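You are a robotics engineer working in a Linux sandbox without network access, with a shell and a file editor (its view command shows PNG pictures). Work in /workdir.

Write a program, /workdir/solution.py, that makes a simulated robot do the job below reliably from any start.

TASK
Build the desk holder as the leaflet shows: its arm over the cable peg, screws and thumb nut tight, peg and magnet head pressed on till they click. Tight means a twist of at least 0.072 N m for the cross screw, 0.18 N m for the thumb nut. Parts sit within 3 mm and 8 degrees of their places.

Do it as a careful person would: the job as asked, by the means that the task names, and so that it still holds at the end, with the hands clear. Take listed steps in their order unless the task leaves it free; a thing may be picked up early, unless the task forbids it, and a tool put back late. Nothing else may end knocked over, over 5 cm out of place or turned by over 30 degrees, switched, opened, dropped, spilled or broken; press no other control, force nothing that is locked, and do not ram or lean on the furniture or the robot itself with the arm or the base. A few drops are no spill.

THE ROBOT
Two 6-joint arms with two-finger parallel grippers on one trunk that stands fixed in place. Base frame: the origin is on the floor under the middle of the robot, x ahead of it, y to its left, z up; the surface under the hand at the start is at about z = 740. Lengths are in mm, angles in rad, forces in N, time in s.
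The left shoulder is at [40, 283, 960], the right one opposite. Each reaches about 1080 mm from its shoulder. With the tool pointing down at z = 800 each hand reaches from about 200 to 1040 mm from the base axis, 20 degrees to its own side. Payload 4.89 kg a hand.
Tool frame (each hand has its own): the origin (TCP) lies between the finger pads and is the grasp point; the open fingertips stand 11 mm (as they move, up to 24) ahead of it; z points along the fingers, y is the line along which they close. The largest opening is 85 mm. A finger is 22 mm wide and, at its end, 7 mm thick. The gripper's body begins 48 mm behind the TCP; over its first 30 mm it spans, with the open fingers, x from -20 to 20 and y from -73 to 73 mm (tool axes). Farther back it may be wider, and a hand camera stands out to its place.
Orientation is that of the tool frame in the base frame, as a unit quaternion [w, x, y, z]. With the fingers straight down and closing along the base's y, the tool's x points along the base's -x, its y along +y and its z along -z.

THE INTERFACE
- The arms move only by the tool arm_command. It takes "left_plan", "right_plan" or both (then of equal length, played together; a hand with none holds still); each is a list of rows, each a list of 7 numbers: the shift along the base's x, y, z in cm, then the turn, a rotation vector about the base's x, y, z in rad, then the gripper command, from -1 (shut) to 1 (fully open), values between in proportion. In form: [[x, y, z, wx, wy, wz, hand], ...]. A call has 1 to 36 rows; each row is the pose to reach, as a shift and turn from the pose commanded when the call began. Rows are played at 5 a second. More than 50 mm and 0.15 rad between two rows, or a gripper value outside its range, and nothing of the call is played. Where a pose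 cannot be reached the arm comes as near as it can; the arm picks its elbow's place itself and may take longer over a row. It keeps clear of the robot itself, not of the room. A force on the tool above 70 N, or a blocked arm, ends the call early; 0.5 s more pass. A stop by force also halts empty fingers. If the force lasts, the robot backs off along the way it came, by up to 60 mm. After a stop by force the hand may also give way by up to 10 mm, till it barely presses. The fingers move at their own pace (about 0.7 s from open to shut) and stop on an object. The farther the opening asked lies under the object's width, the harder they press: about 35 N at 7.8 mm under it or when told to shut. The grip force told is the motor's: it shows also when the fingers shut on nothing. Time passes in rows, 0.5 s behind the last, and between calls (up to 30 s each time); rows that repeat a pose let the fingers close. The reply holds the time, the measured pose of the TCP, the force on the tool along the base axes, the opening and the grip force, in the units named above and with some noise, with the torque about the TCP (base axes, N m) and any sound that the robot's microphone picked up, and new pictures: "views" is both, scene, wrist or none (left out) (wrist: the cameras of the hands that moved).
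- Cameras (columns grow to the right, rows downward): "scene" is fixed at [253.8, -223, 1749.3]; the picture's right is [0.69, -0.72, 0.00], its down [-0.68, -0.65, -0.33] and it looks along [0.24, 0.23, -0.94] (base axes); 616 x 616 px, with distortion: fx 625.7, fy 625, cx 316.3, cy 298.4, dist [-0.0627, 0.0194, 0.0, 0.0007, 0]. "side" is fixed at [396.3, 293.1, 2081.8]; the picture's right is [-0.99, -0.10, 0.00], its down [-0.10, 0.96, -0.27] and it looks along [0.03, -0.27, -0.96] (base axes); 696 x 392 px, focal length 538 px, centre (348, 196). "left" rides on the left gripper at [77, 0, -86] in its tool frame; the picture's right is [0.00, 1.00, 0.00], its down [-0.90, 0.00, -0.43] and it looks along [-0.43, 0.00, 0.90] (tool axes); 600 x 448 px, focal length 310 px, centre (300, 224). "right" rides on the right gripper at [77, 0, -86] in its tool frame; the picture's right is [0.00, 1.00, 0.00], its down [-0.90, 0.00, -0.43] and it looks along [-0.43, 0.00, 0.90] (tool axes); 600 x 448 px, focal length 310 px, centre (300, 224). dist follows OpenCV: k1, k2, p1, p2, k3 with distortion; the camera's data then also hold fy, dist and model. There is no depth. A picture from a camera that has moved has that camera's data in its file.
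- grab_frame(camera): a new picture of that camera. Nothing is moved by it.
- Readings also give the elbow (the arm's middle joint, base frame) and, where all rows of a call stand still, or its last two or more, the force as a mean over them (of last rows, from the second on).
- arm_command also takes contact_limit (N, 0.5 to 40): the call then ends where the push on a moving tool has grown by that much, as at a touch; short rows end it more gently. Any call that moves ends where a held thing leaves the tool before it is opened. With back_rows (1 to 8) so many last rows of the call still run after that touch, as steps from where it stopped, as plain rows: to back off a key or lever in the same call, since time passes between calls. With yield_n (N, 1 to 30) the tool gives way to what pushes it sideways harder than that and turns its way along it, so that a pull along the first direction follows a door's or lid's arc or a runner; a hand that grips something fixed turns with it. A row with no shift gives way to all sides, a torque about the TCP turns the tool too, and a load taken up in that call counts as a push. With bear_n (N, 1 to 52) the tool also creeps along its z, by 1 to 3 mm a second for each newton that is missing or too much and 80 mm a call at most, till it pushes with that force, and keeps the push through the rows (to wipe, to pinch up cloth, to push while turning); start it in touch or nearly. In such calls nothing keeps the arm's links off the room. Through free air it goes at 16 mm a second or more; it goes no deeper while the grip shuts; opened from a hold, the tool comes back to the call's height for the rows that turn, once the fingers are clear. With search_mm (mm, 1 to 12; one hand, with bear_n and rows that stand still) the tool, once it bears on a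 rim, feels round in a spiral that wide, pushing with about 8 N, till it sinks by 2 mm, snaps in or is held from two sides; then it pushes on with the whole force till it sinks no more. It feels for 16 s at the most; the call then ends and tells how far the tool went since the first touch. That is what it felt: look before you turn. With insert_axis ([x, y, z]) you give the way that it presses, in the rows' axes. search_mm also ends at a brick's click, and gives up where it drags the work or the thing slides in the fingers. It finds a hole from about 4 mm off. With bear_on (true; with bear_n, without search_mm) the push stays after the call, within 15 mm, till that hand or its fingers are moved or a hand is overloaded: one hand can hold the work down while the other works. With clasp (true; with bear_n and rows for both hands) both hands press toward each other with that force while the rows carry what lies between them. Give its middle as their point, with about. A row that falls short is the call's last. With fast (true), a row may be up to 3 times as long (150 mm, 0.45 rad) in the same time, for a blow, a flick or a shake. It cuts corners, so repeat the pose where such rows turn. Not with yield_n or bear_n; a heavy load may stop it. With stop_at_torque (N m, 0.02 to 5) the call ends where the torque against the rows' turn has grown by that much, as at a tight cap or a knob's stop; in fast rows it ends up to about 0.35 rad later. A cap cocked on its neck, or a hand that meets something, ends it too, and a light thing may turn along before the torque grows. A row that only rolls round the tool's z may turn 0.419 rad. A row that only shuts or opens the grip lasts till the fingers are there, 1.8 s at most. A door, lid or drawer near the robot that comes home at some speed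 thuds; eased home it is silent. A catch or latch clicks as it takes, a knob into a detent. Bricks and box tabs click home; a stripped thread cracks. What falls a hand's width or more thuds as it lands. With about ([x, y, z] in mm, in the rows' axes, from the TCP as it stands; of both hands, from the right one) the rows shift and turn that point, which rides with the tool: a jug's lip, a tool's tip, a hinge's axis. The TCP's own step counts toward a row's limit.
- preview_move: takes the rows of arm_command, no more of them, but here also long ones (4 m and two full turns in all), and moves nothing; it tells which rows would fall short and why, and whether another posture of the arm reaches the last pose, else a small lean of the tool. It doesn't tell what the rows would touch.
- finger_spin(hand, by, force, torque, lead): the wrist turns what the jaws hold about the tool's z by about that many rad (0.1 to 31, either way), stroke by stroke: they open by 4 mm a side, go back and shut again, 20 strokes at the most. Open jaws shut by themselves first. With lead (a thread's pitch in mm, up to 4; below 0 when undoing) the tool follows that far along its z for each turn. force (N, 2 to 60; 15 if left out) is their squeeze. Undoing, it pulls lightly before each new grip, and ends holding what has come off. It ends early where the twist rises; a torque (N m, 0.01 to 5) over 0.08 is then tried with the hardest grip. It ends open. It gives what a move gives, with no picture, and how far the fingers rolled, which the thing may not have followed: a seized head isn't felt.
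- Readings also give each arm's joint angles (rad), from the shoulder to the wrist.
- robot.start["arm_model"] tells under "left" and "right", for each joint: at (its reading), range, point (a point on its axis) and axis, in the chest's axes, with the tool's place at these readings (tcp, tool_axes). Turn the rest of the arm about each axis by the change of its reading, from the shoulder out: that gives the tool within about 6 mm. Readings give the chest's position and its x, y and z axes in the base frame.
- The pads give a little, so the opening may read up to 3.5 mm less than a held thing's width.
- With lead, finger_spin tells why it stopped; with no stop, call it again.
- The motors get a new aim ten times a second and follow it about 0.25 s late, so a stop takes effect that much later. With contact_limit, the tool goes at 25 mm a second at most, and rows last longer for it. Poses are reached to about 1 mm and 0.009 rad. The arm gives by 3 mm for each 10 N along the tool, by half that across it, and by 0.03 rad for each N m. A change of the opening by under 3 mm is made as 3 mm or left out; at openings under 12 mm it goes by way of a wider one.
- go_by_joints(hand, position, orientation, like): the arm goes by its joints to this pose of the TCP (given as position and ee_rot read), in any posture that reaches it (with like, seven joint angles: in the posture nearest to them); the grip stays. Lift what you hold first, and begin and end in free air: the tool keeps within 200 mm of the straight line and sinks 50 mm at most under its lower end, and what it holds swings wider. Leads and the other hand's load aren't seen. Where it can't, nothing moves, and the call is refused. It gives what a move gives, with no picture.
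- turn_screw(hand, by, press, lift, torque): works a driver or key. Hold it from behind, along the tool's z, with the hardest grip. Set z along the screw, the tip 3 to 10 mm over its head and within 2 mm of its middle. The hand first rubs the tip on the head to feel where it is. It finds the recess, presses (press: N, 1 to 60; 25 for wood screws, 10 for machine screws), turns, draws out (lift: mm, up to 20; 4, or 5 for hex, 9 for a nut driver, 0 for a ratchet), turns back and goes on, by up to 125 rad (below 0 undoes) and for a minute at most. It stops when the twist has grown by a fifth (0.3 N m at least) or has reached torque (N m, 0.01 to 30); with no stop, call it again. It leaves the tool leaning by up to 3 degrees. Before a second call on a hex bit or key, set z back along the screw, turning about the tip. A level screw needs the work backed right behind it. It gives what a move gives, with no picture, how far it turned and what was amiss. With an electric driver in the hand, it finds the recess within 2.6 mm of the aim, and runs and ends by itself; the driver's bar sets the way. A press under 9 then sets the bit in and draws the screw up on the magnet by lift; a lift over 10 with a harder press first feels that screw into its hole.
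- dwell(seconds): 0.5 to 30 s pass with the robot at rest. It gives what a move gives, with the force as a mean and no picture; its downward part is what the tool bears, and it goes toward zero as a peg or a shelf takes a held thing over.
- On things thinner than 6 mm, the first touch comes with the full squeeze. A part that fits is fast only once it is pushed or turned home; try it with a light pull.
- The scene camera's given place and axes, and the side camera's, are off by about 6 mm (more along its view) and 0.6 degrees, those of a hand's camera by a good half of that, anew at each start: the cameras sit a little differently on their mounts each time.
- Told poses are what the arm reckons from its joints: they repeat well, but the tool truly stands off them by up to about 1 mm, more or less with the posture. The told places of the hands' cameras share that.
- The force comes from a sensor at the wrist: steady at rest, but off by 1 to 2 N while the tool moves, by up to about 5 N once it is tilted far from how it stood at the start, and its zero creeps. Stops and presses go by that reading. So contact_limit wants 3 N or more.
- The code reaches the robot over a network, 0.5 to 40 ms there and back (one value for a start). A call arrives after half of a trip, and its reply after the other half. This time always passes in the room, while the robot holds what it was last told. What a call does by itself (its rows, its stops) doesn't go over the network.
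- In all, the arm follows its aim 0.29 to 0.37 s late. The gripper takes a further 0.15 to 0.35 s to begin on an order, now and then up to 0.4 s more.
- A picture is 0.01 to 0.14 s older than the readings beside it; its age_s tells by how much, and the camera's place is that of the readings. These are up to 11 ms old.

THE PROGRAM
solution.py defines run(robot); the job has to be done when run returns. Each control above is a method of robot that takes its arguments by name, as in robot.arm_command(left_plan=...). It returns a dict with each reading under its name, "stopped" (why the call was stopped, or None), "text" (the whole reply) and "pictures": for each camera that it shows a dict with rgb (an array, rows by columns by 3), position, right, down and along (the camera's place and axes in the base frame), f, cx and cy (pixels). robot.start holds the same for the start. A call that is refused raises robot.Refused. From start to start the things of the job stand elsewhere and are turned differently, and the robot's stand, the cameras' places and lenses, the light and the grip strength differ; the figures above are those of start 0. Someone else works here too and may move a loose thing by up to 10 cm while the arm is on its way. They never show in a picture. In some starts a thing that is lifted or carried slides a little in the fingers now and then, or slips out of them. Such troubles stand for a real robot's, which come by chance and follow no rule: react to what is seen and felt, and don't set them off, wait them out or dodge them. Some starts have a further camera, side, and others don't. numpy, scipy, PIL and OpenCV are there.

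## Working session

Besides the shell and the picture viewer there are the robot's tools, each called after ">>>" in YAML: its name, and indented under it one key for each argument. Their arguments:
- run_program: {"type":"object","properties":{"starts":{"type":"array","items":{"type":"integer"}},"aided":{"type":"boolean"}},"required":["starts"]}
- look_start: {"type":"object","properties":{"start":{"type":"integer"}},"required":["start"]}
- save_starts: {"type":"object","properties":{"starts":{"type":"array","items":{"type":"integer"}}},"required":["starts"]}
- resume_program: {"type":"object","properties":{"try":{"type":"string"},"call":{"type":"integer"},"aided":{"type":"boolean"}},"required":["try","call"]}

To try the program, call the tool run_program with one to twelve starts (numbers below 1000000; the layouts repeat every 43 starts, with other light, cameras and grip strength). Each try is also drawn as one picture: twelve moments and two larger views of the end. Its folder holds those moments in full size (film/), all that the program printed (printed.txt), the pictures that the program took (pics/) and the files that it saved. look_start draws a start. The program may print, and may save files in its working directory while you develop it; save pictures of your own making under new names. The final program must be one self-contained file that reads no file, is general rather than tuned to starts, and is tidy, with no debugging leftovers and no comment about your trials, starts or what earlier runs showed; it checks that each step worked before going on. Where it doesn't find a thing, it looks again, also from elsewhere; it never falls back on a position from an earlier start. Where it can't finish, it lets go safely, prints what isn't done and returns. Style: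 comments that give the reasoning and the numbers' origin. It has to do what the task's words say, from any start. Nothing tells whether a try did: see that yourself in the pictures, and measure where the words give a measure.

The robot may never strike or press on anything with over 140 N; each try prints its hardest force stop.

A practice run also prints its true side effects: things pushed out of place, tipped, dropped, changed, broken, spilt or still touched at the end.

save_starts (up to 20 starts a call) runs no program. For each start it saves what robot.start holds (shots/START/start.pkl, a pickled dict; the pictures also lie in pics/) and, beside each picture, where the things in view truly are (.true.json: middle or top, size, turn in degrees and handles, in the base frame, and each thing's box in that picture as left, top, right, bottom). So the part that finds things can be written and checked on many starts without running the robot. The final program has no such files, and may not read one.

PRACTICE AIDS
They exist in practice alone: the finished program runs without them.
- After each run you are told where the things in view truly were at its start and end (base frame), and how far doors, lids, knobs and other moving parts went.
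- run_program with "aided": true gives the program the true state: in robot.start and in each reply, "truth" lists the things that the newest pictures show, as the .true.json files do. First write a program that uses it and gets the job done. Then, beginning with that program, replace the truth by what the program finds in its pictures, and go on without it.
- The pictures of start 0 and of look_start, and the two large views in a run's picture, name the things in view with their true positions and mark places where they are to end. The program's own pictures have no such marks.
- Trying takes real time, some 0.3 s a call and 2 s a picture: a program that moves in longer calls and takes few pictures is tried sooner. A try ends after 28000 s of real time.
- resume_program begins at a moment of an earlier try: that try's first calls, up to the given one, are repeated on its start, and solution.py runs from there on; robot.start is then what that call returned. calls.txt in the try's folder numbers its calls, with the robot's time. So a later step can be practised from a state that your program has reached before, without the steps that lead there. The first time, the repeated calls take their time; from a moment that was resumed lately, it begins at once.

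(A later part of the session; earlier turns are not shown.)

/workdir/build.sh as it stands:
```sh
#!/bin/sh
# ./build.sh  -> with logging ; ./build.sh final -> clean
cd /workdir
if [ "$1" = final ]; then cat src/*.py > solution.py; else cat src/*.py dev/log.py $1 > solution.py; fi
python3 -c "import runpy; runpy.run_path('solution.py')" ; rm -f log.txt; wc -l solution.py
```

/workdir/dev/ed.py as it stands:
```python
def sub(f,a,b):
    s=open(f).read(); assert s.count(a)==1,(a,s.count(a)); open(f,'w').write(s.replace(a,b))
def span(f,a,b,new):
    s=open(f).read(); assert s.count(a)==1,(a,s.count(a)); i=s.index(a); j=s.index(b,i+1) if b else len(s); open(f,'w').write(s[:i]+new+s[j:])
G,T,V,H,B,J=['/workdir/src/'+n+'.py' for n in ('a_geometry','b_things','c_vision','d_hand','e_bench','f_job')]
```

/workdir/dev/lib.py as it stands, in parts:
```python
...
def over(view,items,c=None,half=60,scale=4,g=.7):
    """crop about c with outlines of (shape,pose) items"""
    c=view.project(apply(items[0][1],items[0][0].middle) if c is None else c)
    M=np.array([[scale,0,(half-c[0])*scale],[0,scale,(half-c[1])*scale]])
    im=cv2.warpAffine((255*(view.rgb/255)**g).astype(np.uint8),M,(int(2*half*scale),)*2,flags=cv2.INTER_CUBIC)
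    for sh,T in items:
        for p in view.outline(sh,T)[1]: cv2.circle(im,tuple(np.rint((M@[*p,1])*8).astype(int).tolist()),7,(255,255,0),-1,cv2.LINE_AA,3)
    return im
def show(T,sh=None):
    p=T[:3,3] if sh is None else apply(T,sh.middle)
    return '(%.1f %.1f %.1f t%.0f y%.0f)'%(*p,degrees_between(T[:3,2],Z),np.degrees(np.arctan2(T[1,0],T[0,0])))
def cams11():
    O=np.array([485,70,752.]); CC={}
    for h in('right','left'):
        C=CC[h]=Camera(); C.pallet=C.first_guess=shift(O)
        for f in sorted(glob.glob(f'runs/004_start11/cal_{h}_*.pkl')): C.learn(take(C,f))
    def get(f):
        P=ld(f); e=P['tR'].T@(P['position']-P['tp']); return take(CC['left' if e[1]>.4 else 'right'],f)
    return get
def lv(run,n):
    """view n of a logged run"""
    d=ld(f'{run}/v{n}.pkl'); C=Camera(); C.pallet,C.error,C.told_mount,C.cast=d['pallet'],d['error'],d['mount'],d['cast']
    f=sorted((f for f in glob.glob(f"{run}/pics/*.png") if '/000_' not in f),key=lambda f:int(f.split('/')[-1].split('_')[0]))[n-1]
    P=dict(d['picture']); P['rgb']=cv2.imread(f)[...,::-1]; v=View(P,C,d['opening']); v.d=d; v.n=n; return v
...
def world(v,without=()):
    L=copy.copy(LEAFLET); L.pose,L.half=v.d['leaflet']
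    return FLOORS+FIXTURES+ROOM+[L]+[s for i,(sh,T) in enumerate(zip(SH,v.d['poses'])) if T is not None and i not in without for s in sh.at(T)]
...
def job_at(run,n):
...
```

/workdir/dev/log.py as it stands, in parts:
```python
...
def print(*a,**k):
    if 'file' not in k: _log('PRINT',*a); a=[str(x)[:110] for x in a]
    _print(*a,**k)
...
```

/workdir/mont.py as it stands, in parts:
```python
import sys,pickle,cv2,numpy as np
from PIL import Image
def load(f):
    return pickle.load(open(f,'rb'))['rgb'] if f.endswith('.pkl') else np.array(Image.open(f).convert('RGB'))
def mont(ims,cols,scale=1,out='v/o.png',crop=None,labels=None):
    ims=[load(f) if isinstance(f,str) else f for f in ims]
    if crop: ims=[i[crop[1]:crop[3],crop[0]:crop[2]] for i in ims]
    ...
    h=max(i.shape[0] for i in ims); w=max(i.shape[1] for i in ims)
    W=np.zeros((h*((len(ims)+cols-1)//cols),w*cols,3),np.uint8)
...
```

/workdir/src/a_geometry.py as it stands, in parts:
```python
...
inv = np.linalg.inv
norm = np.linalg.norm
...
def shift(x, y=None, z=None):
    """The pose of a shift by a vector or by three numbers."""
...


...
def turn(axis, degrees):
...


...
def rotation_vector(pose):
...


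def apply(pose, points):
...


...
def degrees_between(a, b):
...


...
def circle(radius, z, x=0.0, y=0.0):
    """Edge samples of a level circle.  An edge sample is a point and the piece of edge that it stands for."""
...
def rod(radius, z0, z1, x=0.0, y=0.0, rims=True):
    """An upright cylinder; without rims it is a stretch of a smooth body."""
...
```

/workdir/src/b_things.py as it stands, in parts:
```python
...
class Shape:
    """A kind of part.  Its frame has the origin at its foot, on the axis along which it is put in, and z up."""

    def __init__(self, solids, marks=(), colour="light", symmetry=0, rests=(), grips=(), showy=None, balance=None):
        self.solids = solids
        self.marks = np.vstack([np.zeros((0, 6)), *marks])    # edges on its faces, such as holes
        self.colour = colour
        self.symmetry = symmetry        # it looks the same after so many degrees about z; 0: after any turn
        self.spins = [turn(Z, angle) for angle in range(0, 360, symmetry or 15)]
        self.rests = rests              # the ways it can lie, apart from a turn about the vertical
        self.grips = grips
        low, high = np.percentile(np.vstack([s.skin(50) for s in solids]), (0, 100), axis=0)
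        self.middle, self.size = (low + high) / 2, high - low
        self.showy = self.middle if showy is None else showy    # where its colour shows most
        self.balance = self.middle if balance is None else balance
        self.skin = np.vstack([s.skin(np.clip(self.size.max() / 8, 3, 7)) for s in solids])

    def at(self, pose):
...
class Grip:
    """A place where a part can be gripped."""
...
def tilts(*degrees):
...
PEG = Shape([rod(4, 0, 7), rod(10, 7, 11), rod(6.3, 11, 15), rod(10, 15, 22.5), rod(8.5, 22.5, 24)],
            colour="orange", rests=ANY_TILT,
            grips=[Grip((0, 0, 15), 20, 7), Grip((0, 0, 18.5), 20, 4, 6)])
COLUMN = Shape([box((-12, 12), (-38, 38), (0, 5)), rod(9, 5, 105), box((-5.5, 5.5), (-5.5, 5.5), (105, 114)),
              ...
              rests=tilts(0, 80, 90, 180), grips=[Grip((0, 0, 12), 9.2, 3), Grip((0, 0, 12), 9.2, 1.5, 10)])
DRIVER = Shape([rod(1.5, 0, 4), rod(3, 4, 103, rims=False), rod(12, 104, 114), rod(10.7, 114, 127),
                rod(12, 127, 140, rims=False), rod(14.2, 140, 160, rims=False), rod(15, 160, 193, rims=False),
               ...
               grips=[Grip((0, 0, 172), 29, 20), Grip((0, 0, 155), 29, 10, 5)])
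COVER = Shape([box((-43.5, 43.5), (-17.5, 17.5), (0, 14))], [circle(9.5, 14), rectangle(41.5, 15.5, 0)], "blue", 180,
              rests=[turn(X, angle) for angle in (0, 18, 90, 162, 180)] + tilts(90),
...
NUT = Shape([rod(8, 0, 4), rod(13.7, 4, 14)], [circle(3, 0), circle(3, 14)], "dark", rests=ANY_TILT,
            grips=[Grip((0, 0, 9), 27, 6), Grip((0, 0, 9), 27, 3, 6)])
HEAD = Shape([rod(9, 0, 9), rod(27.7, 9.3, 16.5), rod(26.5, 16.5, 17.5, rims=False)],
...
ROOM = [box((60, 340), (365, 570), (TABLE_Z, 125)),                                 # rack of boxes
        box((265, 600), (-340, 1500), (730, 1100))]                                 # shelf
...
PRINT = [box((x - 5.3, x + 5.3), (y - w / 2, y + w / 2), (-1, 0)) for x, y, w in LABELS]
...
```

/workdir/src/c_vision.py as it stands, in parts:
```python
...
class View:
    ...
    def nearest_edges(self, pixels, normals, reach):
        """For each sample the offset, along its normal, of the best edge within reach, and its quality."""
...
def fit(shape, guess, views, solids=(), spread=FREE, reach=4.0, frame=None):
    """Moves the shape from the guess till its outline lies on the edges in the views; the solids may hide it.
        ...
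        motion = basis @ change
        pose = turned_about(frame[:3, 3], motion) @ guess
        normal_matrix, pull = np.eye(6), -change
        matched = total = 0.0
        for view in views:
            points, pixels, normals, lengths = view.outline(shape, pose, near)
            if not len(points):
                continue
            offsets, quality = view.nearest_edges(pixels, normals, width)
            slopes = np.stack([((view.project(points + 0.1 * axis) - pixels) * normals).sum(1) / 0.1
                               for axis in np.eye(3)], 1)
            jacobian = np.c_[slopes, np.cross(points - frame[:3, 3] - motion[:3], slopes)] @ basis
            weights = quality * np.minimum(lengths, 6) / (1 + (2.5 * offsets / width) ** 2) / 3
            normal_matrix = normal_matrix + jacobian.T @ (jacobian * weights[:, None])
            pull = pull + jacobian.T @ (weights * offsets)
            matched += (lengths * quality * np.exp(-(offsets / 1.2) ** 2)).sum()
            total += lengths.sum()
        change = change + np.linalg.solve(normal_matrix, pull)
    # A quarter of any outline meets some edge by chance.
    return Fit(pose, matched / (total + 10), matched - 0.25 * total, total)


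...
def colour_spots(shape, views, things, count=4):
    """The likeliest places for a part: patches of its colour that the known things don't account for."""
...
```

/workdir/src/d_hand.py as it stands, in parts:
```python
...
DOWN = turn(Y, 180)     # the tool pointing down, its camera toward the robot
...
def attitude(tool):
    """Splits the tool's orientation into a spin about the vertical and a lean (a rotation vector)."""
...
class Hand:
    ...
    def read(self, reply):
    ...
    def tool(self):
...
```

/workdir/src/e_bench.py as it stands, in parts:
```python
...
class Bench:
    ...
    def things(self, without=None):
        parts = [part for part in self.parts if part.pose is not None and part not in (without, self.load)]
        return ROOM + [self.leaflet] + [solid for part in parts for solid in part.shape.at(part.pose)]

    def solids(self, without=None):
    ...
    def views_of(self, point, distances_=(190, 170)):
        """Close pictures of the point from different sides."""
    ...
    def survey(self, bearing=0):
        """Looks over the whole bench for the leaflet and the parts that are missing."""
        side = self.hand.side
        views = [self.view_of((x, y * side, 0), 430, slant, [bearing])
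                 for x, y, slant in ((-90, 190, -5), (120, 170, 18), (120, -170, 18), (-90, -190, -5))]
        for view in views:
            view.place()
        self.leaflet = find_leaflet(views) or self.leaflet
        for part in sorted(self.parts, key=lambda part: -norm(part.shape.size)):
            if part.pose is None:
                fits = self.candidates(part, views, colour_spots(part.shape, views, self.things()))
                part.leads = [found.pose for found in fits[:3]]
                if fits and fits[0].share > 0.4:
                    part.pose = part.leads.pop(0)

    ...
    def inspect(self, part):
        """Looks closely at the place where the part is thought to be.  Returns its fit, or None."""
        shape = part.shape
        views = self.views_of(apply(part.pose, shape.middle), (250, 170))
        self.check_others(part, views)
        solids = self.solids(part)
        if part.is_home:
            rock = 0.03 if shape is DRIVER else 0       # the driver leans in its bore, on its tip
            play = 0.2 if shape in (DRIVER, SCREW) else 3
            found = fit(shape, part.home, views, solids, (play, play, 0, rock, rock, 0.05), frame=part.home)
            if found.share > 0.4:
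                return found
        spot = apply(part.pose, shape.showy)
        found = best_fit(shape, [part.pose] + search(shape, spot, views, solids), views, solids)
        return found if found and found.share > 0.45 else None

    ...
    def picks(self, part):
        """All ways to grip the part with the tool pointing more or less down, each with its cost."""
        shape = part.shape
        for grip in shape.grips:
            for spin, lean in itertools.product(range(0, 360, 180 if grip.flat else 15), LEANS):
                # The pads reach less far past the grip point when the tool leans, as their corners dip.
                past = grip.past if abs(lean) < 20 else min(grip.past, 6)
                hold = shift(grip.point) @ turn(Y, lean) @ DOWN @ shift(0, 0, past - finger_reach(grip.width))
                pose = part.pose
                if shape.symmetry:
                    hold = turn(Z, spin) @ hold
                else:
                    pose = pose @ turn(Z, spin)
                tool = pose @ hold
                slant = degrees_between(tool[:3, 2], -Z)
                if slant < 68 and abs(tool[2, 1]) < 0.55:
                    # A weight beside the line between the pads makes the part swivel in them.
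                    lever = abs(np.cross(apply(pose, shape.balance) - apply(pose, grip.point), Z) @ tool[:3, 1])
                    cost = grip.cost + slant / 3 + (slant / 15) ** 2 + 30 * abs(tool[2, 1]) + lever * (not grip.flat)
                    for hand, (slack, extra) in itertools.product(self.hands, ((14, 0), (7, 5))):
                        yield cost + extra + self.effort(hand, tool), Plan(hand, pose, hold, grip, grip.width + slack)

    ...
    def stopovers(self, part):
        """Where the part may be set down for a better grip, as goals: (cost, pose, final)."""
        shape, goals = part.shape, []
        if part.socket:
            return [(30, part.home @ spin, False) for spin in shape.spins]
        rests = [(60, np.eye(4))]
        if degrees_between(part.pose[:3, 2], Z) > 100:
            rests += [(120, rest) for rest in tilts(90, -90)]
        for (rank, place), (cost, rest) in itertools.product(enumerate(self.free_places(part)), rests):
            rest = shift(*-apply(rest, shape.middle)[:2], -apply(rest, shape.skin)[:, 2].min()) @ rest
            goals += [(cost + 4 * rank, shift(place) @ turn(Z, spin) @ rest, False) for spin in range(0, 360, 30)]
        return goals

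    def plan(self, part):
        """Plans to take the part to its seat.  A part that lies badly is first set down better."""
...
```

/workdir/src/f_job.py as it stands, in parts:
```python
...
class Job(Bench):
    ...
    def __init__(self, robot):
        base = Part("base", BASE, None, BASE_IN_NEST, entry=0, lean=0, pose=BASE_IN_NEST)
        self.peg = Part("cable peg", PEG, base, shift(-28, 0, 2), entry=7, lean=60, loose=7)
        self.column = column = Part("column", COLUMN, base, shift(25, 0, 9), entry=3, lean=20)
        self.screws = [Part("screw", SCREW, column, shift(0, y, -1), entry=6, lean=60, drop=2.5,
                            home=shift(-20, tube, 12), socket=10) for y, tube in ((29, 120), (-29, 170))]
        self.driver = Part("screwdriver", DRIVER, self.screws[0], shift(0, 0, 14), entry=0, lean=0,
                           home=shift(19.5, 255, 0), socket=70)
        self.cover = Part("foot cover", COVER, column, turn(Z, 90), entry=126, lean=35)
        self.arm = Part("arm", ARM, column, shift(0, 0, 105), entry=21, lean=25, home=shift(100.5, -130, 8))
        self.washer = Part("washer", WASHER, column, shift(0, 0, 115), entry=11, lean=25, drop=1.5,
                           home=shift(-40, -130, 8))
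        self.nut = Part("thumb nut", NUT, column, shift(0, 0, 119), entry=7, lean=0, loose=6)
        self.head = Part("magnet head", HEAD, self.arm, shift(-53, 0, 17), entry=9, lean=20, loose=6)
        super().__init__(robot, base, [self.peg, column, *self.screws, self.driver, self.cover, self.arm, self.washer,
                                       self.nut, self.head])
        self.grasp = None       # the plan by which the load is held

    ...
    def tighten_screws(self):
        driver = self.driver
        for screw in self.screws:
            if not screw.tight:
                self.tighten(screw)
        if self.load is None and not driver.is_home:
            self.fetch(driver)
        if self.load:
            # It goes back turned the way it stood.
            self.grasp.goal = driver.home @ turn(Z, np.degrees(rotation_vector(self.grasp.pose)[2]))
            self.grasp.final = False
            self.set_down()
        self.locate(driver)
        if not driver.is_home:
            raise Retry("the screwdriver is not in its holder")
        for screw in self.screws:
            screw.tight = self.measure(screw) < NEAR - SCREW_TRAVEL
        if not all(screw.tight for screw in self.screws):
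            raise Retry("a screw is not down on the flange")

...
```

View /workdir/v/o.png

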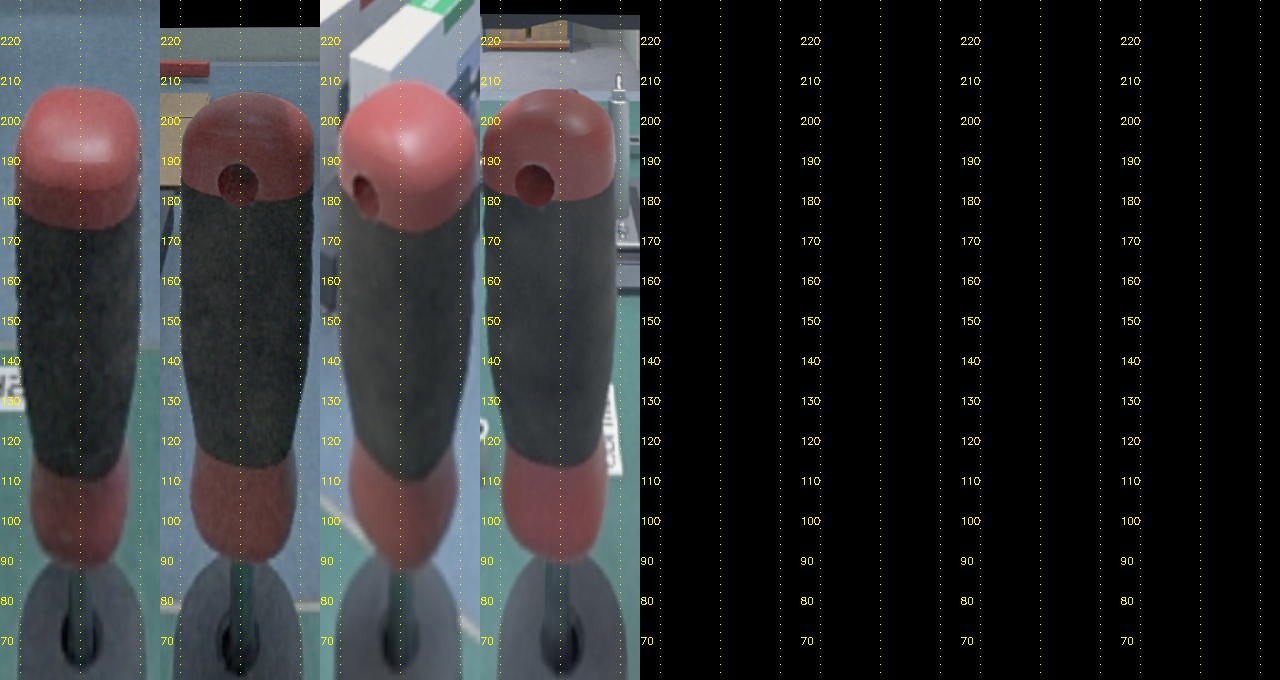

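```bash
cd /workdir && python3 - <<'E'
exec(open('/workdir/dev/ed.py').read())
span(T,'DRIVER = Shape(','COVER = Shape(','''# The driver's handle is a rounded square of 31 by 34; it is gripped on its flats.
DRIVER = Shape([rod(1.5, 0, 4)] + [rod(radius, z0, z1, rims=False) for radius, z0, z1 in
                                   ((3, 4, 104), (12.7, 104, 130), (14.3, 130, 143), (16, 143, 198), (11, 198, 204))],
               [circle(12.7, 106), circle(12.7, 127.5), circle(16, 187.5)], "orange", 90, tilts(85),
               [Grip((0, 0, 172), 30.5, 20, 0, True), Grip((0, 0, 150), 30.5, 12, 5, True)],
               showy=(0, 0, 195), balance=(0, 0, 140), slop=1.5)
''')
sub(T,"showy=None, balance=None):","showy=None, balance=None,\n                 slop=0.0):")
sub(T,"        self.grips = grips\n","        self.grips = grips\n        self.slop = slop                # how far its true outline may lie from that of the solids\n")
sub(V,"offsets, quality = view.nearest_edges(pixels, normals, width)","blur = max(1, shape.slop * view.focal / norm(middle - view.eye))\n            offsets, quality = view.nearest_edges(pixels, normals, width * blur)")
sub(V,"(1 + (2.5 * offsets / width) ** 2) / 3","(blur ** 2 + (2.5 * offsets / width) ** 2) / 3")
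sub(V,"np.exp(-(offsets / 1.2) ** 2)","np.exp(-(offsets / blur / 1.2) ** 2)")
sub(B,'''        parts = [part for part in self.parts if part.pose is not None and part not in (without, self.load)]
        return ROOM + [self.leaflet] + [solid for part in parts for solid in part.shape.at(part.pose)]
''','''        """All that stands on the bench.  A missing part might be in its rest after all."""
        poses = {part: part.home if part.pose is None else part.pose for part in self.parts
                 if part not in (without, self.load)}
        return ROOM + [self.leaflet] + [solid for part, pose in poses.items() if pose is not None
                                        for solid in part.shape.at(pose)]
''')
sub(B,"colour_spots(part.shape, views, self.things()))","colour_spots(part.shape, views, self.things(part)))")
sub(B,"views = self.views_of(apply(part.pose, shape.middle), (250, 170))","views = self.views_of(apply(part.pose, shape.middle), np.add((240, 160), shape.size[2] / 2))")
sub(B,"range(0, 360, 180 if grip.flat else 15)","range(0, 360, min(shape.symmetry, 180) if grip.flat else 15)")
sub(J,"home=shift(19.5, 255, 0), socket=70","home=shift(19.5, 255, 0) @ turn(Z, -9), socket=70")
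sub(J,'''            self.grasp.goal = driver.home @ turn(Z, np.degrees(rotation_vector(self.grasp.pose)[2]))
            self.grasp.final = False
''','''            self.grasp.goal, self.grasp.final = driver.home, False
''')
sub(J,"            # It goes back turned the way it stood.\n","")
E
cat > /tmp/t.py <<'E'
exec(open('dev/lib.py').read())
ims=[]
for r,n in (('runs/015_start4',46),('runs/015_start3',35),('runs/015_start7',39),('runs/015_start10',39)):
    vs=[lv(r,n-1),lv(r,n)]; home=shift(19.5,255,0)
    f=fit(DRIVER,home,vs,world(vs[0],[4]),(.2,.2,0,.03,.03,.05),frame=home); print(show(f.pose),f.pose[:3,2]*200,f.share,f.merit,f.length)
get=cams11()
for f in ('005_start11/driver_up','005_start11/driver_over','010_start11/drv_over'):
    v=get(f'runs/{f}.pkl'); g=v.tool@shift(0,0,176)@DOWN
    x=fit(DRIVER,g,[v],(),(1,.15,3,.003,.02,0),5,v.tool); print((inv(v.tool)@x.pose)[:3,3],x.share); ims.append(over(v,[(DRIVER,x.pose)],half=100,scale=2))
for r,n in (('runs/015_start22',0),('runs/015_start11',0)):
    n=len(glob.glob(r+'/v*.pkl')); v=lv(r,n); ims.append(over(v,[(PEG,v.d['poses'][0])],half=100,scale=2))
mont(ims,3)
E
python3 /tmp/t.py; for s in 22 11; do sed -n '/cable peg #/,$p' runs/015_start$s/log.txt | grep -v -E "home_in|lower|PRINT" | cut -c1-170 | head -$((s==22?3:12)); done
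```

```text
(19.5 255.0 0.0 t1 y-0) [ -1.78  -0.05 199.99] 0.7372043340308418 479.4874143101601 969.0294974674118
(19.5 255.0 0.0 t1 y-0) [ -2.26   0.23 199.99] 0.7226301605215513 448.3510490144401 933.3402399085996
(19.6 255.0 0.0 t0 y-0) [ -1.7    0.12 199.99] 0.7514935857349478 482.85420082350043 947.8471479740517
(19.5 255.0 0.0 t1 y-0) [ -3.1   -1.52 199.97] 0.711304316474797 434.9318994374159 927.4113442986643
[ -2.95  -0.22 177.87] 0.7578425774640262
[ -2.89  -0.21 177.7 ] 0.7629788264564611
[ -0.67  -0.29 172.03] 0.7532014418086914
   40 ===== pressing in the cable peg #41 cpu 8
   53 inspect [cable peg] -> fit(205.3 -175.5 13.9 t177.5 y180.0) s0.66 m281 v15
   53 !! plan Retry there is no room to grip the cable peg v15 
   42 ===== pressing in the cable peg #41 cpu 9
   56 inspect [cable peg] -> fit(-35.8 -88.0 0.0 t0.0 y-0.0) s0.69 m339 v15
   56 plan [cable peg] -> plan left pick[-36 -88 33 lean 0 0 spin -90] put[12 0 35 lean 0 0 spin -90] open34 grip(0, 0, 15)/7 final=1 v15
   69 pick [cable peg] -> None v16 (-35.9 -88.1 0.0 t0.0 y-90.0) w20.1
   70    #56 arm_comma {} p [473.6, 26.7, 822.4] F [0.1, -0.4, -0.3] T -0.01 w 0.0 ['stopped in row 5 (left hand): the held thing left the tool']
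   80 inspect [cable peg] -> None v18
   91 candidates [cable peg [v19 v20 v21 v22]] -> [fit(-37.3 -94.0 10.4 t90.7 y92.2) s0.68 m342] v22
   91 survey [0] -> None (289.8 112.1 118.2 t27.0 y-4.5)
   99 inspect [cable peg] -> fit(-37.2 -94.0 10.1 t90.2 y84.3) s0.69 m294 v24
   99 !! plan Retry there is no room to grip the cable peg v24 
  109 inspect [cable peg] -> fit(-37.3 -93.9 10.2 t90.2 y51.9) s0.69 m295 v26
  109 !! plan Retry there is no room to grip the cable peg v26 
```

View /workdir/v/o.png

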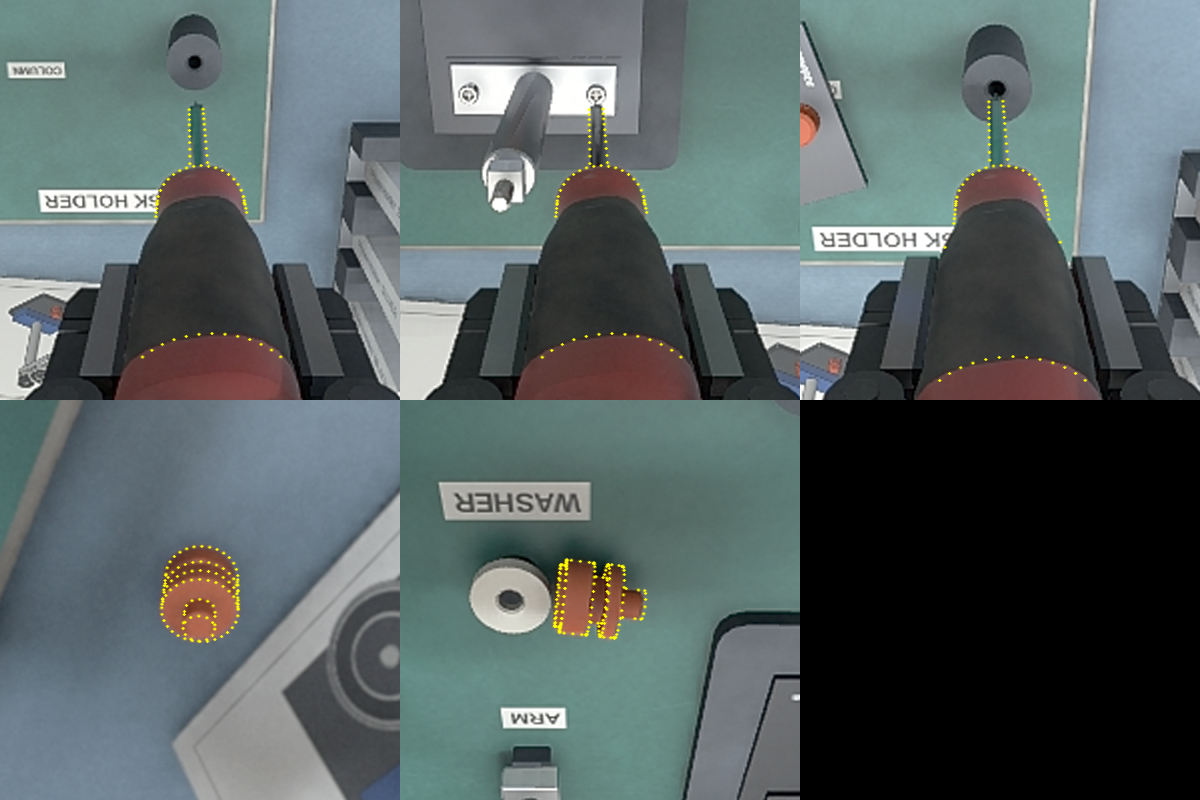

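```bash
cd /workdir && python3 - <<'E'
exec(open('/workdir/dev/ed.py').read())
sub(T,"Grip((0, 0, 18.5), 20, 4, 6)])","Grip((0, 0, 16), 20, 3.5, 6), Grip((0, 0, 13.5), 20, 1.2, 12)])")
sub(T,"Grip((0, 0, 9), 27, 3, 6)])","Grip((0, 0, 9), 27, 3, 6), Grip((0, 0, 10), 27, 1.5, 16)])")
sub(B,'''        rests = [(60, np.eye(4))]
        if degrees_between(part.pose[:3, 2], Z) > 100:
            rests += [(120, rest) for rest in tilts(90, -90)]
''','''        rests = [(60, np.eye(4))]
        if degrees_between(part.pose[:3, 2], Z) > 60:
            rests += [(200, rest) for rest in tilts(90, -90)]
''')
E
cat >> dev/lib.py <<'E'
def att(T):
    a=np.degrees(attitude(T)); return '[%.0f %.0f %.0f lean %.0f %.0f spin %.0f]'%(*T[:3,3],*a)
def tryplan(j,p):
    t=time.time()
    try: x=j.plan(p); print(p.name,'%.1f'%(time.time()-t),x.hand.name,att(x.pose@x.hold),att(x.goal@x.hold),x.opening,x.grip.point,x.grip.past,x.final,show(x.goal)); return x
    except Retry: print(p.name,'FAIL %.1f'%(time.time()-t))
def last(r): return len(glob.glob(r+'/v*.pkl'))
E
cat > /tmp/t.py <<'E'
exec(open('dev/lib.py').read())
for r in ('runs/015_start22','runs/015_start11'):
    j,v=job_at(r,last(r))
    for k in range(3):
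        x=tryplan(j,j.peg)
        if not x or x.final: break
        j.peg.pose=x.goal
E
python3 /tmp/t.py
```

```text
cable peg 5.3 left [198 -190 15 lean 40 -24 spin -120] [0 -215 26 lean -45 0 spin -90] 34 (0, 0, 13.5) 1.2 False (0.0 -218.0 9.9 t90 y-90)
cable peg 17.7 left [-0 -246 27 lean 35 -0 spin -90] [-115 -221 28 lean -28 -48 spin -30] 34 (0, 0, 16) 3.5 False (-100.0 -230.0 0.0 t0 y-30)
cable peg 0.9 left [-100 -230 33 lean 0 0 spin -60] [12 0 35 lean 0 0 spin -60] 34 (0, 0, 15) 7 True (12.0 0.0 2.0 t0 y-60)
cable peg 16.2 left [-41 -121 29 lean 35 -4 spin 83] [17 -220 27 lean -27 48 spin 30] 34 (0, 0, 13.5) 1.2 False (0.0 -230.0 0.0 t0 y30)
cable peg 1.0 left [-0 -230 33 lean 0 0 spin -0] [12 0 35 lean 0 0 spin 0] 34 (0, 0, 15) 7 True (12.0 0.0 2.0 t0 y0)
```

```bash
cd /workdir && python3 - <<'E'
exec(open('/workdir/dev/ed.py').read())
sub(T,"Grip((0, 0, 16), 20, 3.5, 6)","Grip((0, 0, 18), 20, 1.5, 6)")
E
python3 /tmp/t.py; ./build.sh; cat > lg <<'E'
#!/bin/bash
# lg RUN START FROM [N] [WIDTH]
sed -n "/$3/,\$p" /workdir/runs/$1_start$2/log.txt | grep -v -E "home_in|lower|PRINT" | sed "s/arm_comma //; s/'contact_limit'/cl/; s/'insert_axis': \[0, 0, -1\]/ax/; s/ -> None//; s/stopped in row [0-9]* (\w* hand): //" | cut -c1-${5:-170} | head -${4:-40}
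E
chmod +x lg
```

```text
cable peg 5.7 left [198 -190 15 lean 40 -24 spin -120] [0 -215 26 lean -45 0 spin -90] 34 (0, 0, 13.5) 1.2 False (0.0 -218.0 9.9 t90 y-90)
cable peg 20.3 left [-0 -249 29 lean 35 -0 spin 90] [25 13 33 lean -39 39 spin 45] 34 (0, 0, 18) 1.5 True (12.0 0.0 2.0 t0 y45)
cable peg 15.1 left [-41 -121 29 lean 35 -4 spin 83] [17 -220 27 lean -27 48 spin 30] 34 (0, 0, 13.5) 1.2 False (0.0 -230.0 0.0 t0 y30)
cable peg 1.0 left [-0 -230 33 lean 0 0 spin -0] [12 0 35 lean 0 0 spin 0] 34 (0, 0, 15) 7 True (12.0 0.0 2.0 t0 y0)
1642 solution.py
```

>>> run_program:
  starts: [7,22,11,10]
  aided: true

```text
start 7: the program ran to its end; ended at 622 s after 340 calls; force stops 3, the hardest at 153 N; side effects: desk screw is still touched; desk driver is still touched; picture: runs/016_start7/film.png
truly, at the start (base frame, mm): flanged column middle [744.0, -202.0, 815.0], turned 81.0 degrees; foot cover middle [458.0, -202.0, 759.0], turned -166.0 degrees; holder arm middle [660.0, -160.0, 773.0], turned -90.0 degrees; nylon washer middle [545.0, -160.0, 762.0], turned -90.0 degrees; cross screw middle [565.0, 140.0, 771.0], turned -90.0 degrees; cross screw middle [565.0, 90.0, 771.0], turned -90.0 degrees; thumb nut middle [446.0, -74.0, 759.0], turned -177.0 degrees; magnet head middle [631.0, -350.0, 756.0], turned -110.0 degrees; cable peg middle [508.0, -325.0, 764.0], turned -75.0 degrees; cross screwdriver middle [603.0, 229.0, 854.0], turned 81.0 degrees; weighted base middle [625.0, -30.0, 758.0], turned -90.0 degrees; desk holder pallet middle [585.0, -30.0, 781.0], turned -90.0 degrees; desk holder leaflet middle [908.0, 46.0, 873.0], turned -85.0 degrees; green-sealed box middle [698.0, 435.0, 807.0], turned -90.0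 degrees; red-sealed box middle [756.0, 433.0, 807.0], turned -90.0 degrees; blue-sealed box middle [814.0, 435.0, 807.0], turned -90.0 degrees
truly, at the end (base frame, mm): flanged column middle [651.0, -31.0, 827.0], turned 90.0 degrees; foot cover middle [458.0, -200.0, 759.0], turned -166.0 degrees; holder arm middle [660.0, -158.0, 773.0], turned -90.0 degrees; nylon washer middle [545.0, -158.0, 762.0], turned -90.0 degrees; cross screw middle [566.0, 91.0, 822.0], turned 10.0 degrees; thumb nut middle [446.0, -72.0, 759.0], turned -177.0 degrees; magnet head middle [632.0, -349.0, 750.0], turned -108.0 degrees; cable peg middle [597.0, -27.0, 770.0], turned -75.0 degrees; cross screwdriver middle [607.0, 232.0, 854.0], turned 148.0 degrees; desk holder pallet middle [586.0, -28.0, 781.0], turned -90.0 degrees; weighted base middle [625.0, -26.0, 762.0], turned -90.0 degrees; desk holder leaflet middle [908.0, 46.0, 873.0], turned -85.0 degrees; green-sealed box middle [698.0, 435.0, 807.0], turned -90.0 degrees; red-sealed box middle [756.0, 433.0, 807.0], turned -90.0 degrees; ribbed foam stand middle [785.0, 435.0, 757.0], turned -90.0 degrees; blue-sealed box middle [814.0, 435.0, 807.0], turned -90.0 degrees
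truly, parts that move: export carton back bottom flap turns from 90 (shut) to 0 (open) degrees: 0 at the start, 0 to 0 on the way, 0 at the end
Starting over with setting the first screw in: the screw would not go in
Starting over with setting the first screw in: the screw would not go in
Starting over with setting the first screw in: the screw would not go in
Starting over with setting the first screw in: the screw would not go in
Starting over with setting the first screw in: the screw would not go in
Starting over with setting the first screw in: the screw has shifted too far in the fingers
Starting over with setting the first screw in: the hand fell short of its aim
Stopped at setting the first screw in: it failed each time.  Not done: setting the first screw in, setting the
Starting over with taking the hand away: stopped in row 6 (right hand): the force on the tool changed by as mu
Starting over with taking the hand away: stopped in row 5 (right hand): the force on the tool passed its limit
Starting over with taking the hand away: stopped in row 1 (right hand): the force on the tool changed by as mu
Starting over with taking the hand away: stopped in row 5 (right hand): the force on the tool passed its limit
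Starting over with taking the hand away: stopped in row 1 (right hand): the force on the tool changed by as mu
Starting over with taking the hand away: stopped in row 1 (right hand): the force on the tool changed by as mu
Starting over with taking the hand away: stopped in row 1 (right hand): the force on the tool changed by as mu
The hand could not be taken away.

start 22: the program ran to its end; ended at 1122 s after 415 calls; force stops 0; side effects: none; picture: runs/016_start22/film.png
truly, at the start (base frame, mm): flanged column middle [414.0, 334.0, 815.0], turned 83.0 degrees; foot cover middle [337.0, 328.0, 759.0], turned -131.0 degrees; holder arm middle [560.0, -10.0, 773.0], turned -90.0 degrees; nylon washer middle [445.0, -10.0, 762.0], turned -90.0 degrees; cross screw middle [465.0, 290.0, 771.0], turned -90.0 degrees; cross screw middle [465.0, 240.0, 771.0], turned -90.0 degrees; thumb nut middle [430.0, 107.0, 759.0], turned -12.0 degrees; magnet head middle [610.0, -128.0, 761.0], turned 132.0 degrees; cable peg middle [691.0, -56.0, 752.0], turned -40.0 degrees; cross screwdriver middle [503.0, 379.0, 854.0], turned 81.0 degrees; green-sealed box middle [598.0, 585.0, 807.0], turned -90.0 degrees; red-sealed box middle [656.0, 583.0, 807.0], turned -90.0 degrees; blue-sealed box middle [714.0, 585.0, 807.0], turned -90.0 degrees; ribbed foam stand middle [685.0, 585.0, 757.0], turned -90.0 degrees; orange-sealed box middle [772.0, 583.0, 807.0], turned -90.0 degrees; weighted base middle [525.0, 120.0, 758.0], turned -90.0 degrees
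truly, at the end (base frame, mm): flanged column middle [548.0, 123.0, 832.0], turned 93.0 degrees; foot cover middle [337.0, 328.0, 759.0], turned -131.0 degrees; holder arm middle [560.0, -10.0, 773.0], turned -90.0 degrees; nylon washer middle [445.0, -10.0, 762.0], turned -90.0 degrees; cross screw middle [553.0, 91.0, 773.0], turned 14.0 degrees; cross screw middle [550.0, 148.0, 769.0], turned 139.0 degrees; thumb nut middle [430.0, 107.0, 759.0], turned -12.0 degrees; magnet head middle [610.0, -128.0, 761.0], turned 132.0 degrees; cable peg middle [498.0, 117.0, 771.0], turned -33.0 degrees; green-sealed box middle [598.0, 585.0, 807.0], turned -90.0 degrees; cross screwdriver middle [509.0, 376.0, 854.0], turned 68.0 degrees; red-sealed box middle [656.0, 583.0, 807.0], turned -90.0 degrees; blue-sealed box middle [714.0, 585.0, 807.0], turned -90.0 degrees; ribbed foam stand middle [685.0, 585.0, 757.0], turned -90.0 degrees; export carton back bottom flap middle [596.0, 835.0, 751.0], turned to 0.0 degrees (shut 90.0, open 0.0)
truly, parts that move: export carton right bottom flap turns from 90 (shut) to 0 (open) degrees: -0 at the start, -0 to -0 on the way, -0 at the end; export carton back bottom flap turns from 90 (shut) to 0 (open) degrees: 0 at the start, 0 to 0 on the way, 0 at the end
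Starting over with pressing in the cable peg: the cable peg has shifted too far in the fingers
Starting over with setting the column in its pocket: the hand fell short of its aim
Starting over with tightening the screws: a screw is not down on the flange
Starting over with tightening the screws: stopped in row 3 (left hand): the force on the tool changed by as mu
Starting over with tightening the screws: the fingers missed the screwdriver
Starting over with tightening the screws: the fingers missed the screwdriver
Starting over with tightening the screws: the fingers missed the screwdriver
Starting over with tightening the screws: the fingers missed the screwdriver
Starting over with tightening the screws: the fingers missed the screwdriver
Stopped at tightening the screws: it failed each time.  Not done: tightening the screws, sliding the foot cove

start 11: the program ran to its end; ended at 1291 s after 543 calls; force stops 0; side effects: none; picture: runs/016_start11/film.png
truly, at the start (base frame, mm): flanged column middle [605.0, 246.0, 815.0], turned -45.0 degrees; foot cover middle [326.0, 305.0, 759.0], turned -91.0 degrees; holder arm middle [560.0, -60.0, 773.0], turned -90.0 degrees; nylon washer middle [445.0, -60.0, 762.0], turned -90.0 degrees; cross screw middle [465.0, 190.0, 771.0], turned -90.0 degrees; thumb nut middle [620.0, 95.0, 759.0], turned -21.0 degrees; magnet head middle [376.0, -222.0, 761.0], turned 28.0 degrees; cable peg middle [449.0, -18.0, 764.0], turned -156.0 degrees; red-sealed box middle [656.0, 533.0, 807.0], turned -90.0 degrees; green-sealed box middle [598.0, 535.0, 807.0], turned -90.0 degrees; blue-sealed box middle [714.0, 535.0, 807.0], turned -90.0 degrees; cross screwdriver middle [503.0, 328.0, 854.0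], turned 81.0 degrees; orange-sealed box middle [772.0, 533.0, 807.0], turned -90.0 degrees; ribbed foam stand middle [685.0, 535.0, 757.0], turned -90.0 degrees; desk holder leaflet middle [793.0, 179.0, 873.0], turned -94.0 degrees; weighted base middle [525.0, 70.0, 758.0], turned -90.0 degrees
truly, at the end (base frame, mm): flanged column middle [550.0, 72.0, 827.0], turned -90.0 degrees; foot cover middle [326.0, 305.0, 759.0], turned -90.0 degrees; holder arm middle [560.0, -60.0, 773.0], turned -90.0 degrees; nylon washer middle [445.0, -60.0, 762.0], turned -90.0 degrees; cross screw middle [550.0, 39.0, 769.0], turned -27.0 degrees; cross screw middle [550.0, 97.0, 764.0], turned 25.0 degrees; thumb nut middle [620.0, 95.0, 759.0], turned -21.0 degrees; magnet head middle [376.0, -222.0, 761.0], turned 28.0 degrees; cable peg middle [497.0, 68.0, 770.0], turned -159.0 degrees; green-sealed box middle [598.0, 535.0, 807.0], turned -90.0 degrees; red-sealed box middle [656.0, 533.0, 807.0], turned -90.0 degrees; cross screwdriver middle [507.0, 327.0, 854.0], turned 106.0 degrees; blue-sealed box middle [714.0, 535.0, 807.0], turned -90.0 degrees; ribbed foam stand middle [685.0, 535.0, 757.0], turned -90.0 degrees
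truly, parts that move: export carton right bottom flap turns from 90 (shut) to 0 (open) degrees: -0 at the start, -0 to -0 on the way, -0 at the end; export carton back bottom flap turns from 90 (shut) to 0 (open) degrees: 0 at the start, 0 to 0 on the way, 0 at the end
Starting over with pressing in the cable peg: the cable peg is no longer where it was
Starting over with tightening the screws: a screw is not down on the flange
Starting over with tightening the screws: a screw is not down on the flange
Starting over with tightening the screws: stopped in row 17 (left hand): the held thing left the tool; the com
Starting over with tightening the screws: the screwdriver is not in its holder
Starting over with tightening the screws: a screw is not down on the flange
Starting over with tightening the screws: a screw is not down on the flange
Starting over with tightening the screws: a screw is not down on the flange
Stopped at tightening the screws: it failed each time.  Not done: tightening the screws, sliding the foot cove

start 10: the program ran to its end; ended at 1358 s after 443 calls; force stops 0; side effects: none; picture: runs/016_start10/film.png
truly, at the start (base frame, mm): flanged column middle [588.0, 226.0, 815.0], turned 82.0 degrees; foot cover middle [286.0, 190.0, 759.0], turned 124.0 degrees; holder arm middle [510.0, -60.0, 773.0], turned -90.0 degrees; nylon washer middle [395.0, -60.0, 762.0], turned -90.0 degrees; thumb nut middle [460.0, -248.0, 753.0], turned 54.0 degrees; magnet head middle [365.0, -6.0, 761.0], turned 1.0 degrees; cable peg middle [287.0, -70.0, 764.0], turned -130.0 degrees; blue-sealed box middle [664.0, 535.0, 807.0], turned -90.0 degrees; red-sealed box middle [606.0, 533.0, 807.0], turned -90.0 degrees; cross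 screwdriver middle [453.0, 328.0, 854.0], turned 81.0 degrees; orange-sealed box middle [722.0, 533.0, 807.0], turned -90.0 degrees; desk holder leaflet middle [740.0, 208.0, 873.0], turned -91.0 degrees; green-sealed box middle [548.0, 535.0, 807.0], turned -90.0 degrees; ribbed foam stand middle [635.0, 535.0, 757.0], turned -90.0 degrees; weighted base middle [475.0, 70.0, 758.0], turned -90.0 degrees; desk holder pallet middle [435.0, 70.0, 781.0], turned -90.0 degrees
truly, at the end (base frame, mm): flanged column middle [500.0, 72.0, 827.0], turned 90.0 degrees; foot cover middle [286.0, 190.0, 759.0], turned 124.0 degrees; holder arm middle [510.0, -60.0, 773.0], turned -90.0 degrees; nylon washer middle [395.0, -60.0, 762.0], turned -90.0 degrees; cross screw middle [500.0, 39.0, 769.0], turned -29.0 degrees; cross screw middle [500.0, 97.0, 764.0], turned 156.0 degrees; thumb nut middle [460.0, -248.0, 752.0], turned 55.0 degrees; magnet head middle [365.0, -6.0, 761.0], turned 1.0 degrees; cable peg middle [447.0, 68.0, 770.0], turned -128.0 degrees; green-sealed box middle [548.0, 535.0, 807.0], turned -90.0 degrees; red-sealed box middle [606.0, 533.0, 807.0], turned -90.0 degrees; blue-sealed box middle [664.0, 535.0, 807.0], turned -90.0 degrees; export carton right bottom flap middle [550.0, 755.0, 744.0], turned to -0.0 degrees (shut 90.0, open 0.0); cross screwdriver middle [457.0, 328.0, 854.0], turned 110.0 degrees; export carton back bottom flap middle [546.0, 785.0, 751.0], turned to 0.0 degrees (shut 90.0, open 0.0); ribbed foam stand middle [635.0, 535.0, 757.0], turned -90.0 degrees
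truly, parts that move: export carton right bottom flap turns from 90 (shut) to 0 (open) degrees: -0 at the start, -0 to -0 on the way, -0 at the end; export carton back bottom flap turns from 90 (shut) to 0 (open) degrees: 0 at the start, 0 to 0 on the way, 0 at the end; export carton right wall turns from 90 (shut) to 0 (open) degrees: 2 at the start, 2 to 2 on the way, 2 at the end
Starting over with tightening the screws: a screw is not down on the flange
Starting over with tightening the screws: the fingers missed the screwdriver
Starting over with tightening the screws: the fingers missed the screwdriver
Starting over with tightening the screws: the fingers missed the screwdriver
Starting over with tightening the screws: a screw is not down on the flange
Starting over with tightening the screws: the fingers missed the screwdriver
Starting over with tightening the screws: a screw is not down on the flange
Stopped at tightening the screws: it failed each time.  Not done: tightening the screws, sliding the foot cove
```

```bash
cd /workdir; ./lg 016 10 "tightening the screws #" 48 215
```

```text
  246 ===== tightening the screws #159 cpu 29
  254 inspect [screwdriver] -> fit(19.5 255.0 0.0 t0.7 y-9.0) s0.75 m291 v39
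  254 plan [screwdriver] -> plan left pick[17 255 176 lean 0 -1 spin -9] put[65 29 198 lean 0 0 spin -1] open44 grip(0, 0, 172)/20 final=1 v39
  270 pick [screwdriver] v40 (19.5 254.8 0.0 t0.7 y-8.8) w31.6
  273 check_hold v41 d [-0.66  0.19  0.01] [-0.06 -0.25 -0.01] fit(65.2 29.0 39.2 t0.2 y-0.8) s0.72 m139
  273 track [screw [v41]] [fit(39.8 0.6 0.0 t0.0 y-0.3) s0.89 m405]
  335    #179 turn_scre {'hand': 'left', 'by': 60, 'press': 10, 'lift': 4, 'torque': 0.15} p [499.9, 99.8, 950.4] F [0.0, 0.2, -1.0] T 0.0 w 31.2 ['turned: 12.654']
  344 check_hold v42 d [-0.23  0.11 -0.01] [-0.04 -0.05 -0.01] fit(65.1 29.5 39.7 t0.2 y-0.8) s0.74 m146
  344 track [screw [v42]] [fit(39.8 0.5 0.0 t0.0 y-0.2) s0.90 m410]
  401    #186 turn_scre {'hand': 'left', 'by': 60, 'press': 10, 'lift': 4, 'torque': 0.15} p [500.7, 100.2, 948.4] F [-0.5, -0.1, -1.3] T -0.01 w 30.8 ['turned: 16.144']
  410 check_hold v43 d [ 0.18  0.2  -0.02] [-0.06  0.12 -0.01] fit(64.1 29.2 38.9 t0.2 y-0.4) s0.75 m144
  410 track [screw [v43]] [fit(40.0 0.4 0.0 t0.0 y-0.3) s0.88 m402]
  453    #193 turn_scre {'hand': 'left', 'by': 60, 'press': 10, 'lift': 4, 'torque': 0.15} p [502.0, 100.6, 942.1] F [-0.5, 0.3, 0.4] T -0.18 w 30.4 ['turned: 6.964', 'stopped: the twist has grown']
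  460 check_hold v44 d [ 0.07  0.01 -0.01] [-0.01  0.06 -0.  ] fit(64.6 -29.2 38.8 t0.4 y0.4) s0.77 m151
  460 track [screw [v44]] [fit(39.6 0.7 0.0 t0.0 y-0.2) s0.91 m414]
  530    #199 turn_scre {'hand': 'left', 'by': 60, 'press': 10, 'lift': 4, 'torque': 0.15} p [500.0, 42.5, 949.3] F [0.0, 0.4, -1.0] T -0.01 w 30.0 ['turned: 15.987']
  539 check_hold v45 d [ 0.09  0.07 -0.01] [-0.02  0.07 -0.  ] fit(63.9 -29.1 39.9 t0.1 y-0.4) s0.77 m151
  539 track [screw [v45]] [fit(39.8 0.7 0.0 t0.0 y-0.2) s0.90 m409]
  593    #206 turn_scre {'hand': 'left', 'by': 60, 'press': 10, 'lift': 4, 'torque': 0.15} p [499.1, 40.9, 947.7] F [-0.1, 0.8, -1.5] T 0.0 w 29.5 ['turned: 13.701']
  602 check_hold v46 d [ 0.16 -0.24 -0.01] [ 0.07  0.08 -0.  ] fit(65.9 -28.1 39.1 t0.3 y-0.2) s0.76 m148
  602 track [screw [v46]] [fit(39.7 0.6 0.0 t0.0 y-0.1) s0.92 m421]
  666    #213 turn_scre {'hand': 'left', 'by': 60, 'press': 10, 'lift': 4, 'torque': 0.15} p [499.8, 42.3, 947.2] F [0.0, 0.6, -1.5] T -0.01 w 29.5 ['turned: 0.541']
  675 check_hold v47 d [ 0.24 -0.25 -0.01] [ 0.07  0.11 -0.01] fit(63.1 -28.3 39.1 t0.4 y-0.1) s0.75 m147
  675 track [screw [v47]] [fit(40.0 0.8 0.0 t0.0 y-0.2) s0.90 m408]
  704    #220 turn_scre {'hand': 'left', 'by': 60, 'press': 10, 'lift': 4, 'torque': 0.15} p [499.4, 40.7, 941.5] F [-0.8, -0.2, 0.9] T -0.18 w 29.3 ['turned: 3.787', 'stopped: the twist has grown']
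  711 check_hold v48 d [ 0.33 -0.21 -0.01] [ 0.07  0.12 -0.01] fit(19.8 255.0 83.9 t0.3 y-7.9) s0.72 m137
  726 set_down [] 
  736 inspect [screwdriver] -> fit(19.5 255.0 0.0 t1.4 y-9.0) s0.72 m274 v50
  742 track [column [v51 v52]] [fit(39.8 0.8 0.0 t0.0 y0.1) s0.44 m272 fit(65.2 1.2 9.0 t0.0 y0.1) s0.35 m248]
  742 measure [screw] -> 1.28 fit(65.1 29.0 9.3 t0.5 y0.1) s0.44 m61
  748 track [column [v53 v54]] [fit(39.8 -0.0 0.0 t0.0 y-0.1) s0.61 m542 fit(65.6 0.5 9.0 t0.0 y0.0) s0.27 m57]
  748 measure [screw] -> -3.81 fit(66.9 -28.5 4.2 t0.7 y-0.1) s0.31 m20
  757 inspect [screwdriver] -> fit(19.5 255.0 0.0 t1.5 y-9.0) s0.72 m275 v56
  757 plan [screwdriver] -> plan left pick[23 258 176 lean -1 1 spin -99] put[65 29 198 lean 0 0 spin -90] open44 grip(0, 0, 172)/20 final=1 v56
  768 !! pick Retry the fingers missed the screwdriver v57 
  778 inspect [screwdriver] -> fit(19.5 255.0 0.0 t1.6 y-9.0) s0.72 m274 v59
  778 plan [screwdriver] -> plan left pick[23 258 176 lean -1 1 spin 81] put[65 29 198 lean 0 0 spin -0] open44 grip(0, 0, 172)/20 final=1 v59
  789 !! pick Retry the fingers missed the screwdriver v60 
  798 inspect [screwdriver] -> fit(19.5 255.0 0.0 t1.4 y-9.0) s0.72 m274 v62
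  798 plan [screwdriver] -> plan left pick[23 258 176 lean -1 1 spin -99] put[65 29 198 lean 0 0 spin -90] open44 grip(0, 0, 172)/20 final=1 v62
  809 !! pick Retry the fingers missed the screwdriver v63 
  818 inspect [screwdriver] -> fit(19.5 255.0 0.0 t1.8 y-9.0) s0.74 m290 v65
  818 plan [screwdriver] -> plan left pick[24 258 176 lean -1 2 spin -9] put[65 29 198 lean 0 0 spin -0] open44 grip(0, 0, 172)/20 final=1 v65
  834 pick [screwdriver] v66 (19.5 254.9 0.0 t1.8 y-9.1) w29.3
  837 check_hold v67 d [-0.61 -0.34  0.  ] [ 0.1  -0.19  0.01] fit(64.6 29.1 38.7 t0.0 y-0.4) s0.70 m130
  837 track [screw [v67]] [fit(40.3 1.2 0.0 t0.0 y0.3) s0.70 m280]
  903    #316 turn_scre {'hand': 'left', 'by': 60, 'press': 10, 'lift': 4, 'torque': 0.15} p [500.2, 99.2, 946.5] F [-0.1, 0.0, -1.4] T 0.0 w 29.3 ['turned: 0.0', 'stopped: the bit has found no recess']
  908 check_hold v68 d [-0.2  -0.15 -0.  ] [ 0.05 -0.05  0.01] fit(66.6 29.4 39.2 t0.3 y0.2) s0.75 m142
```

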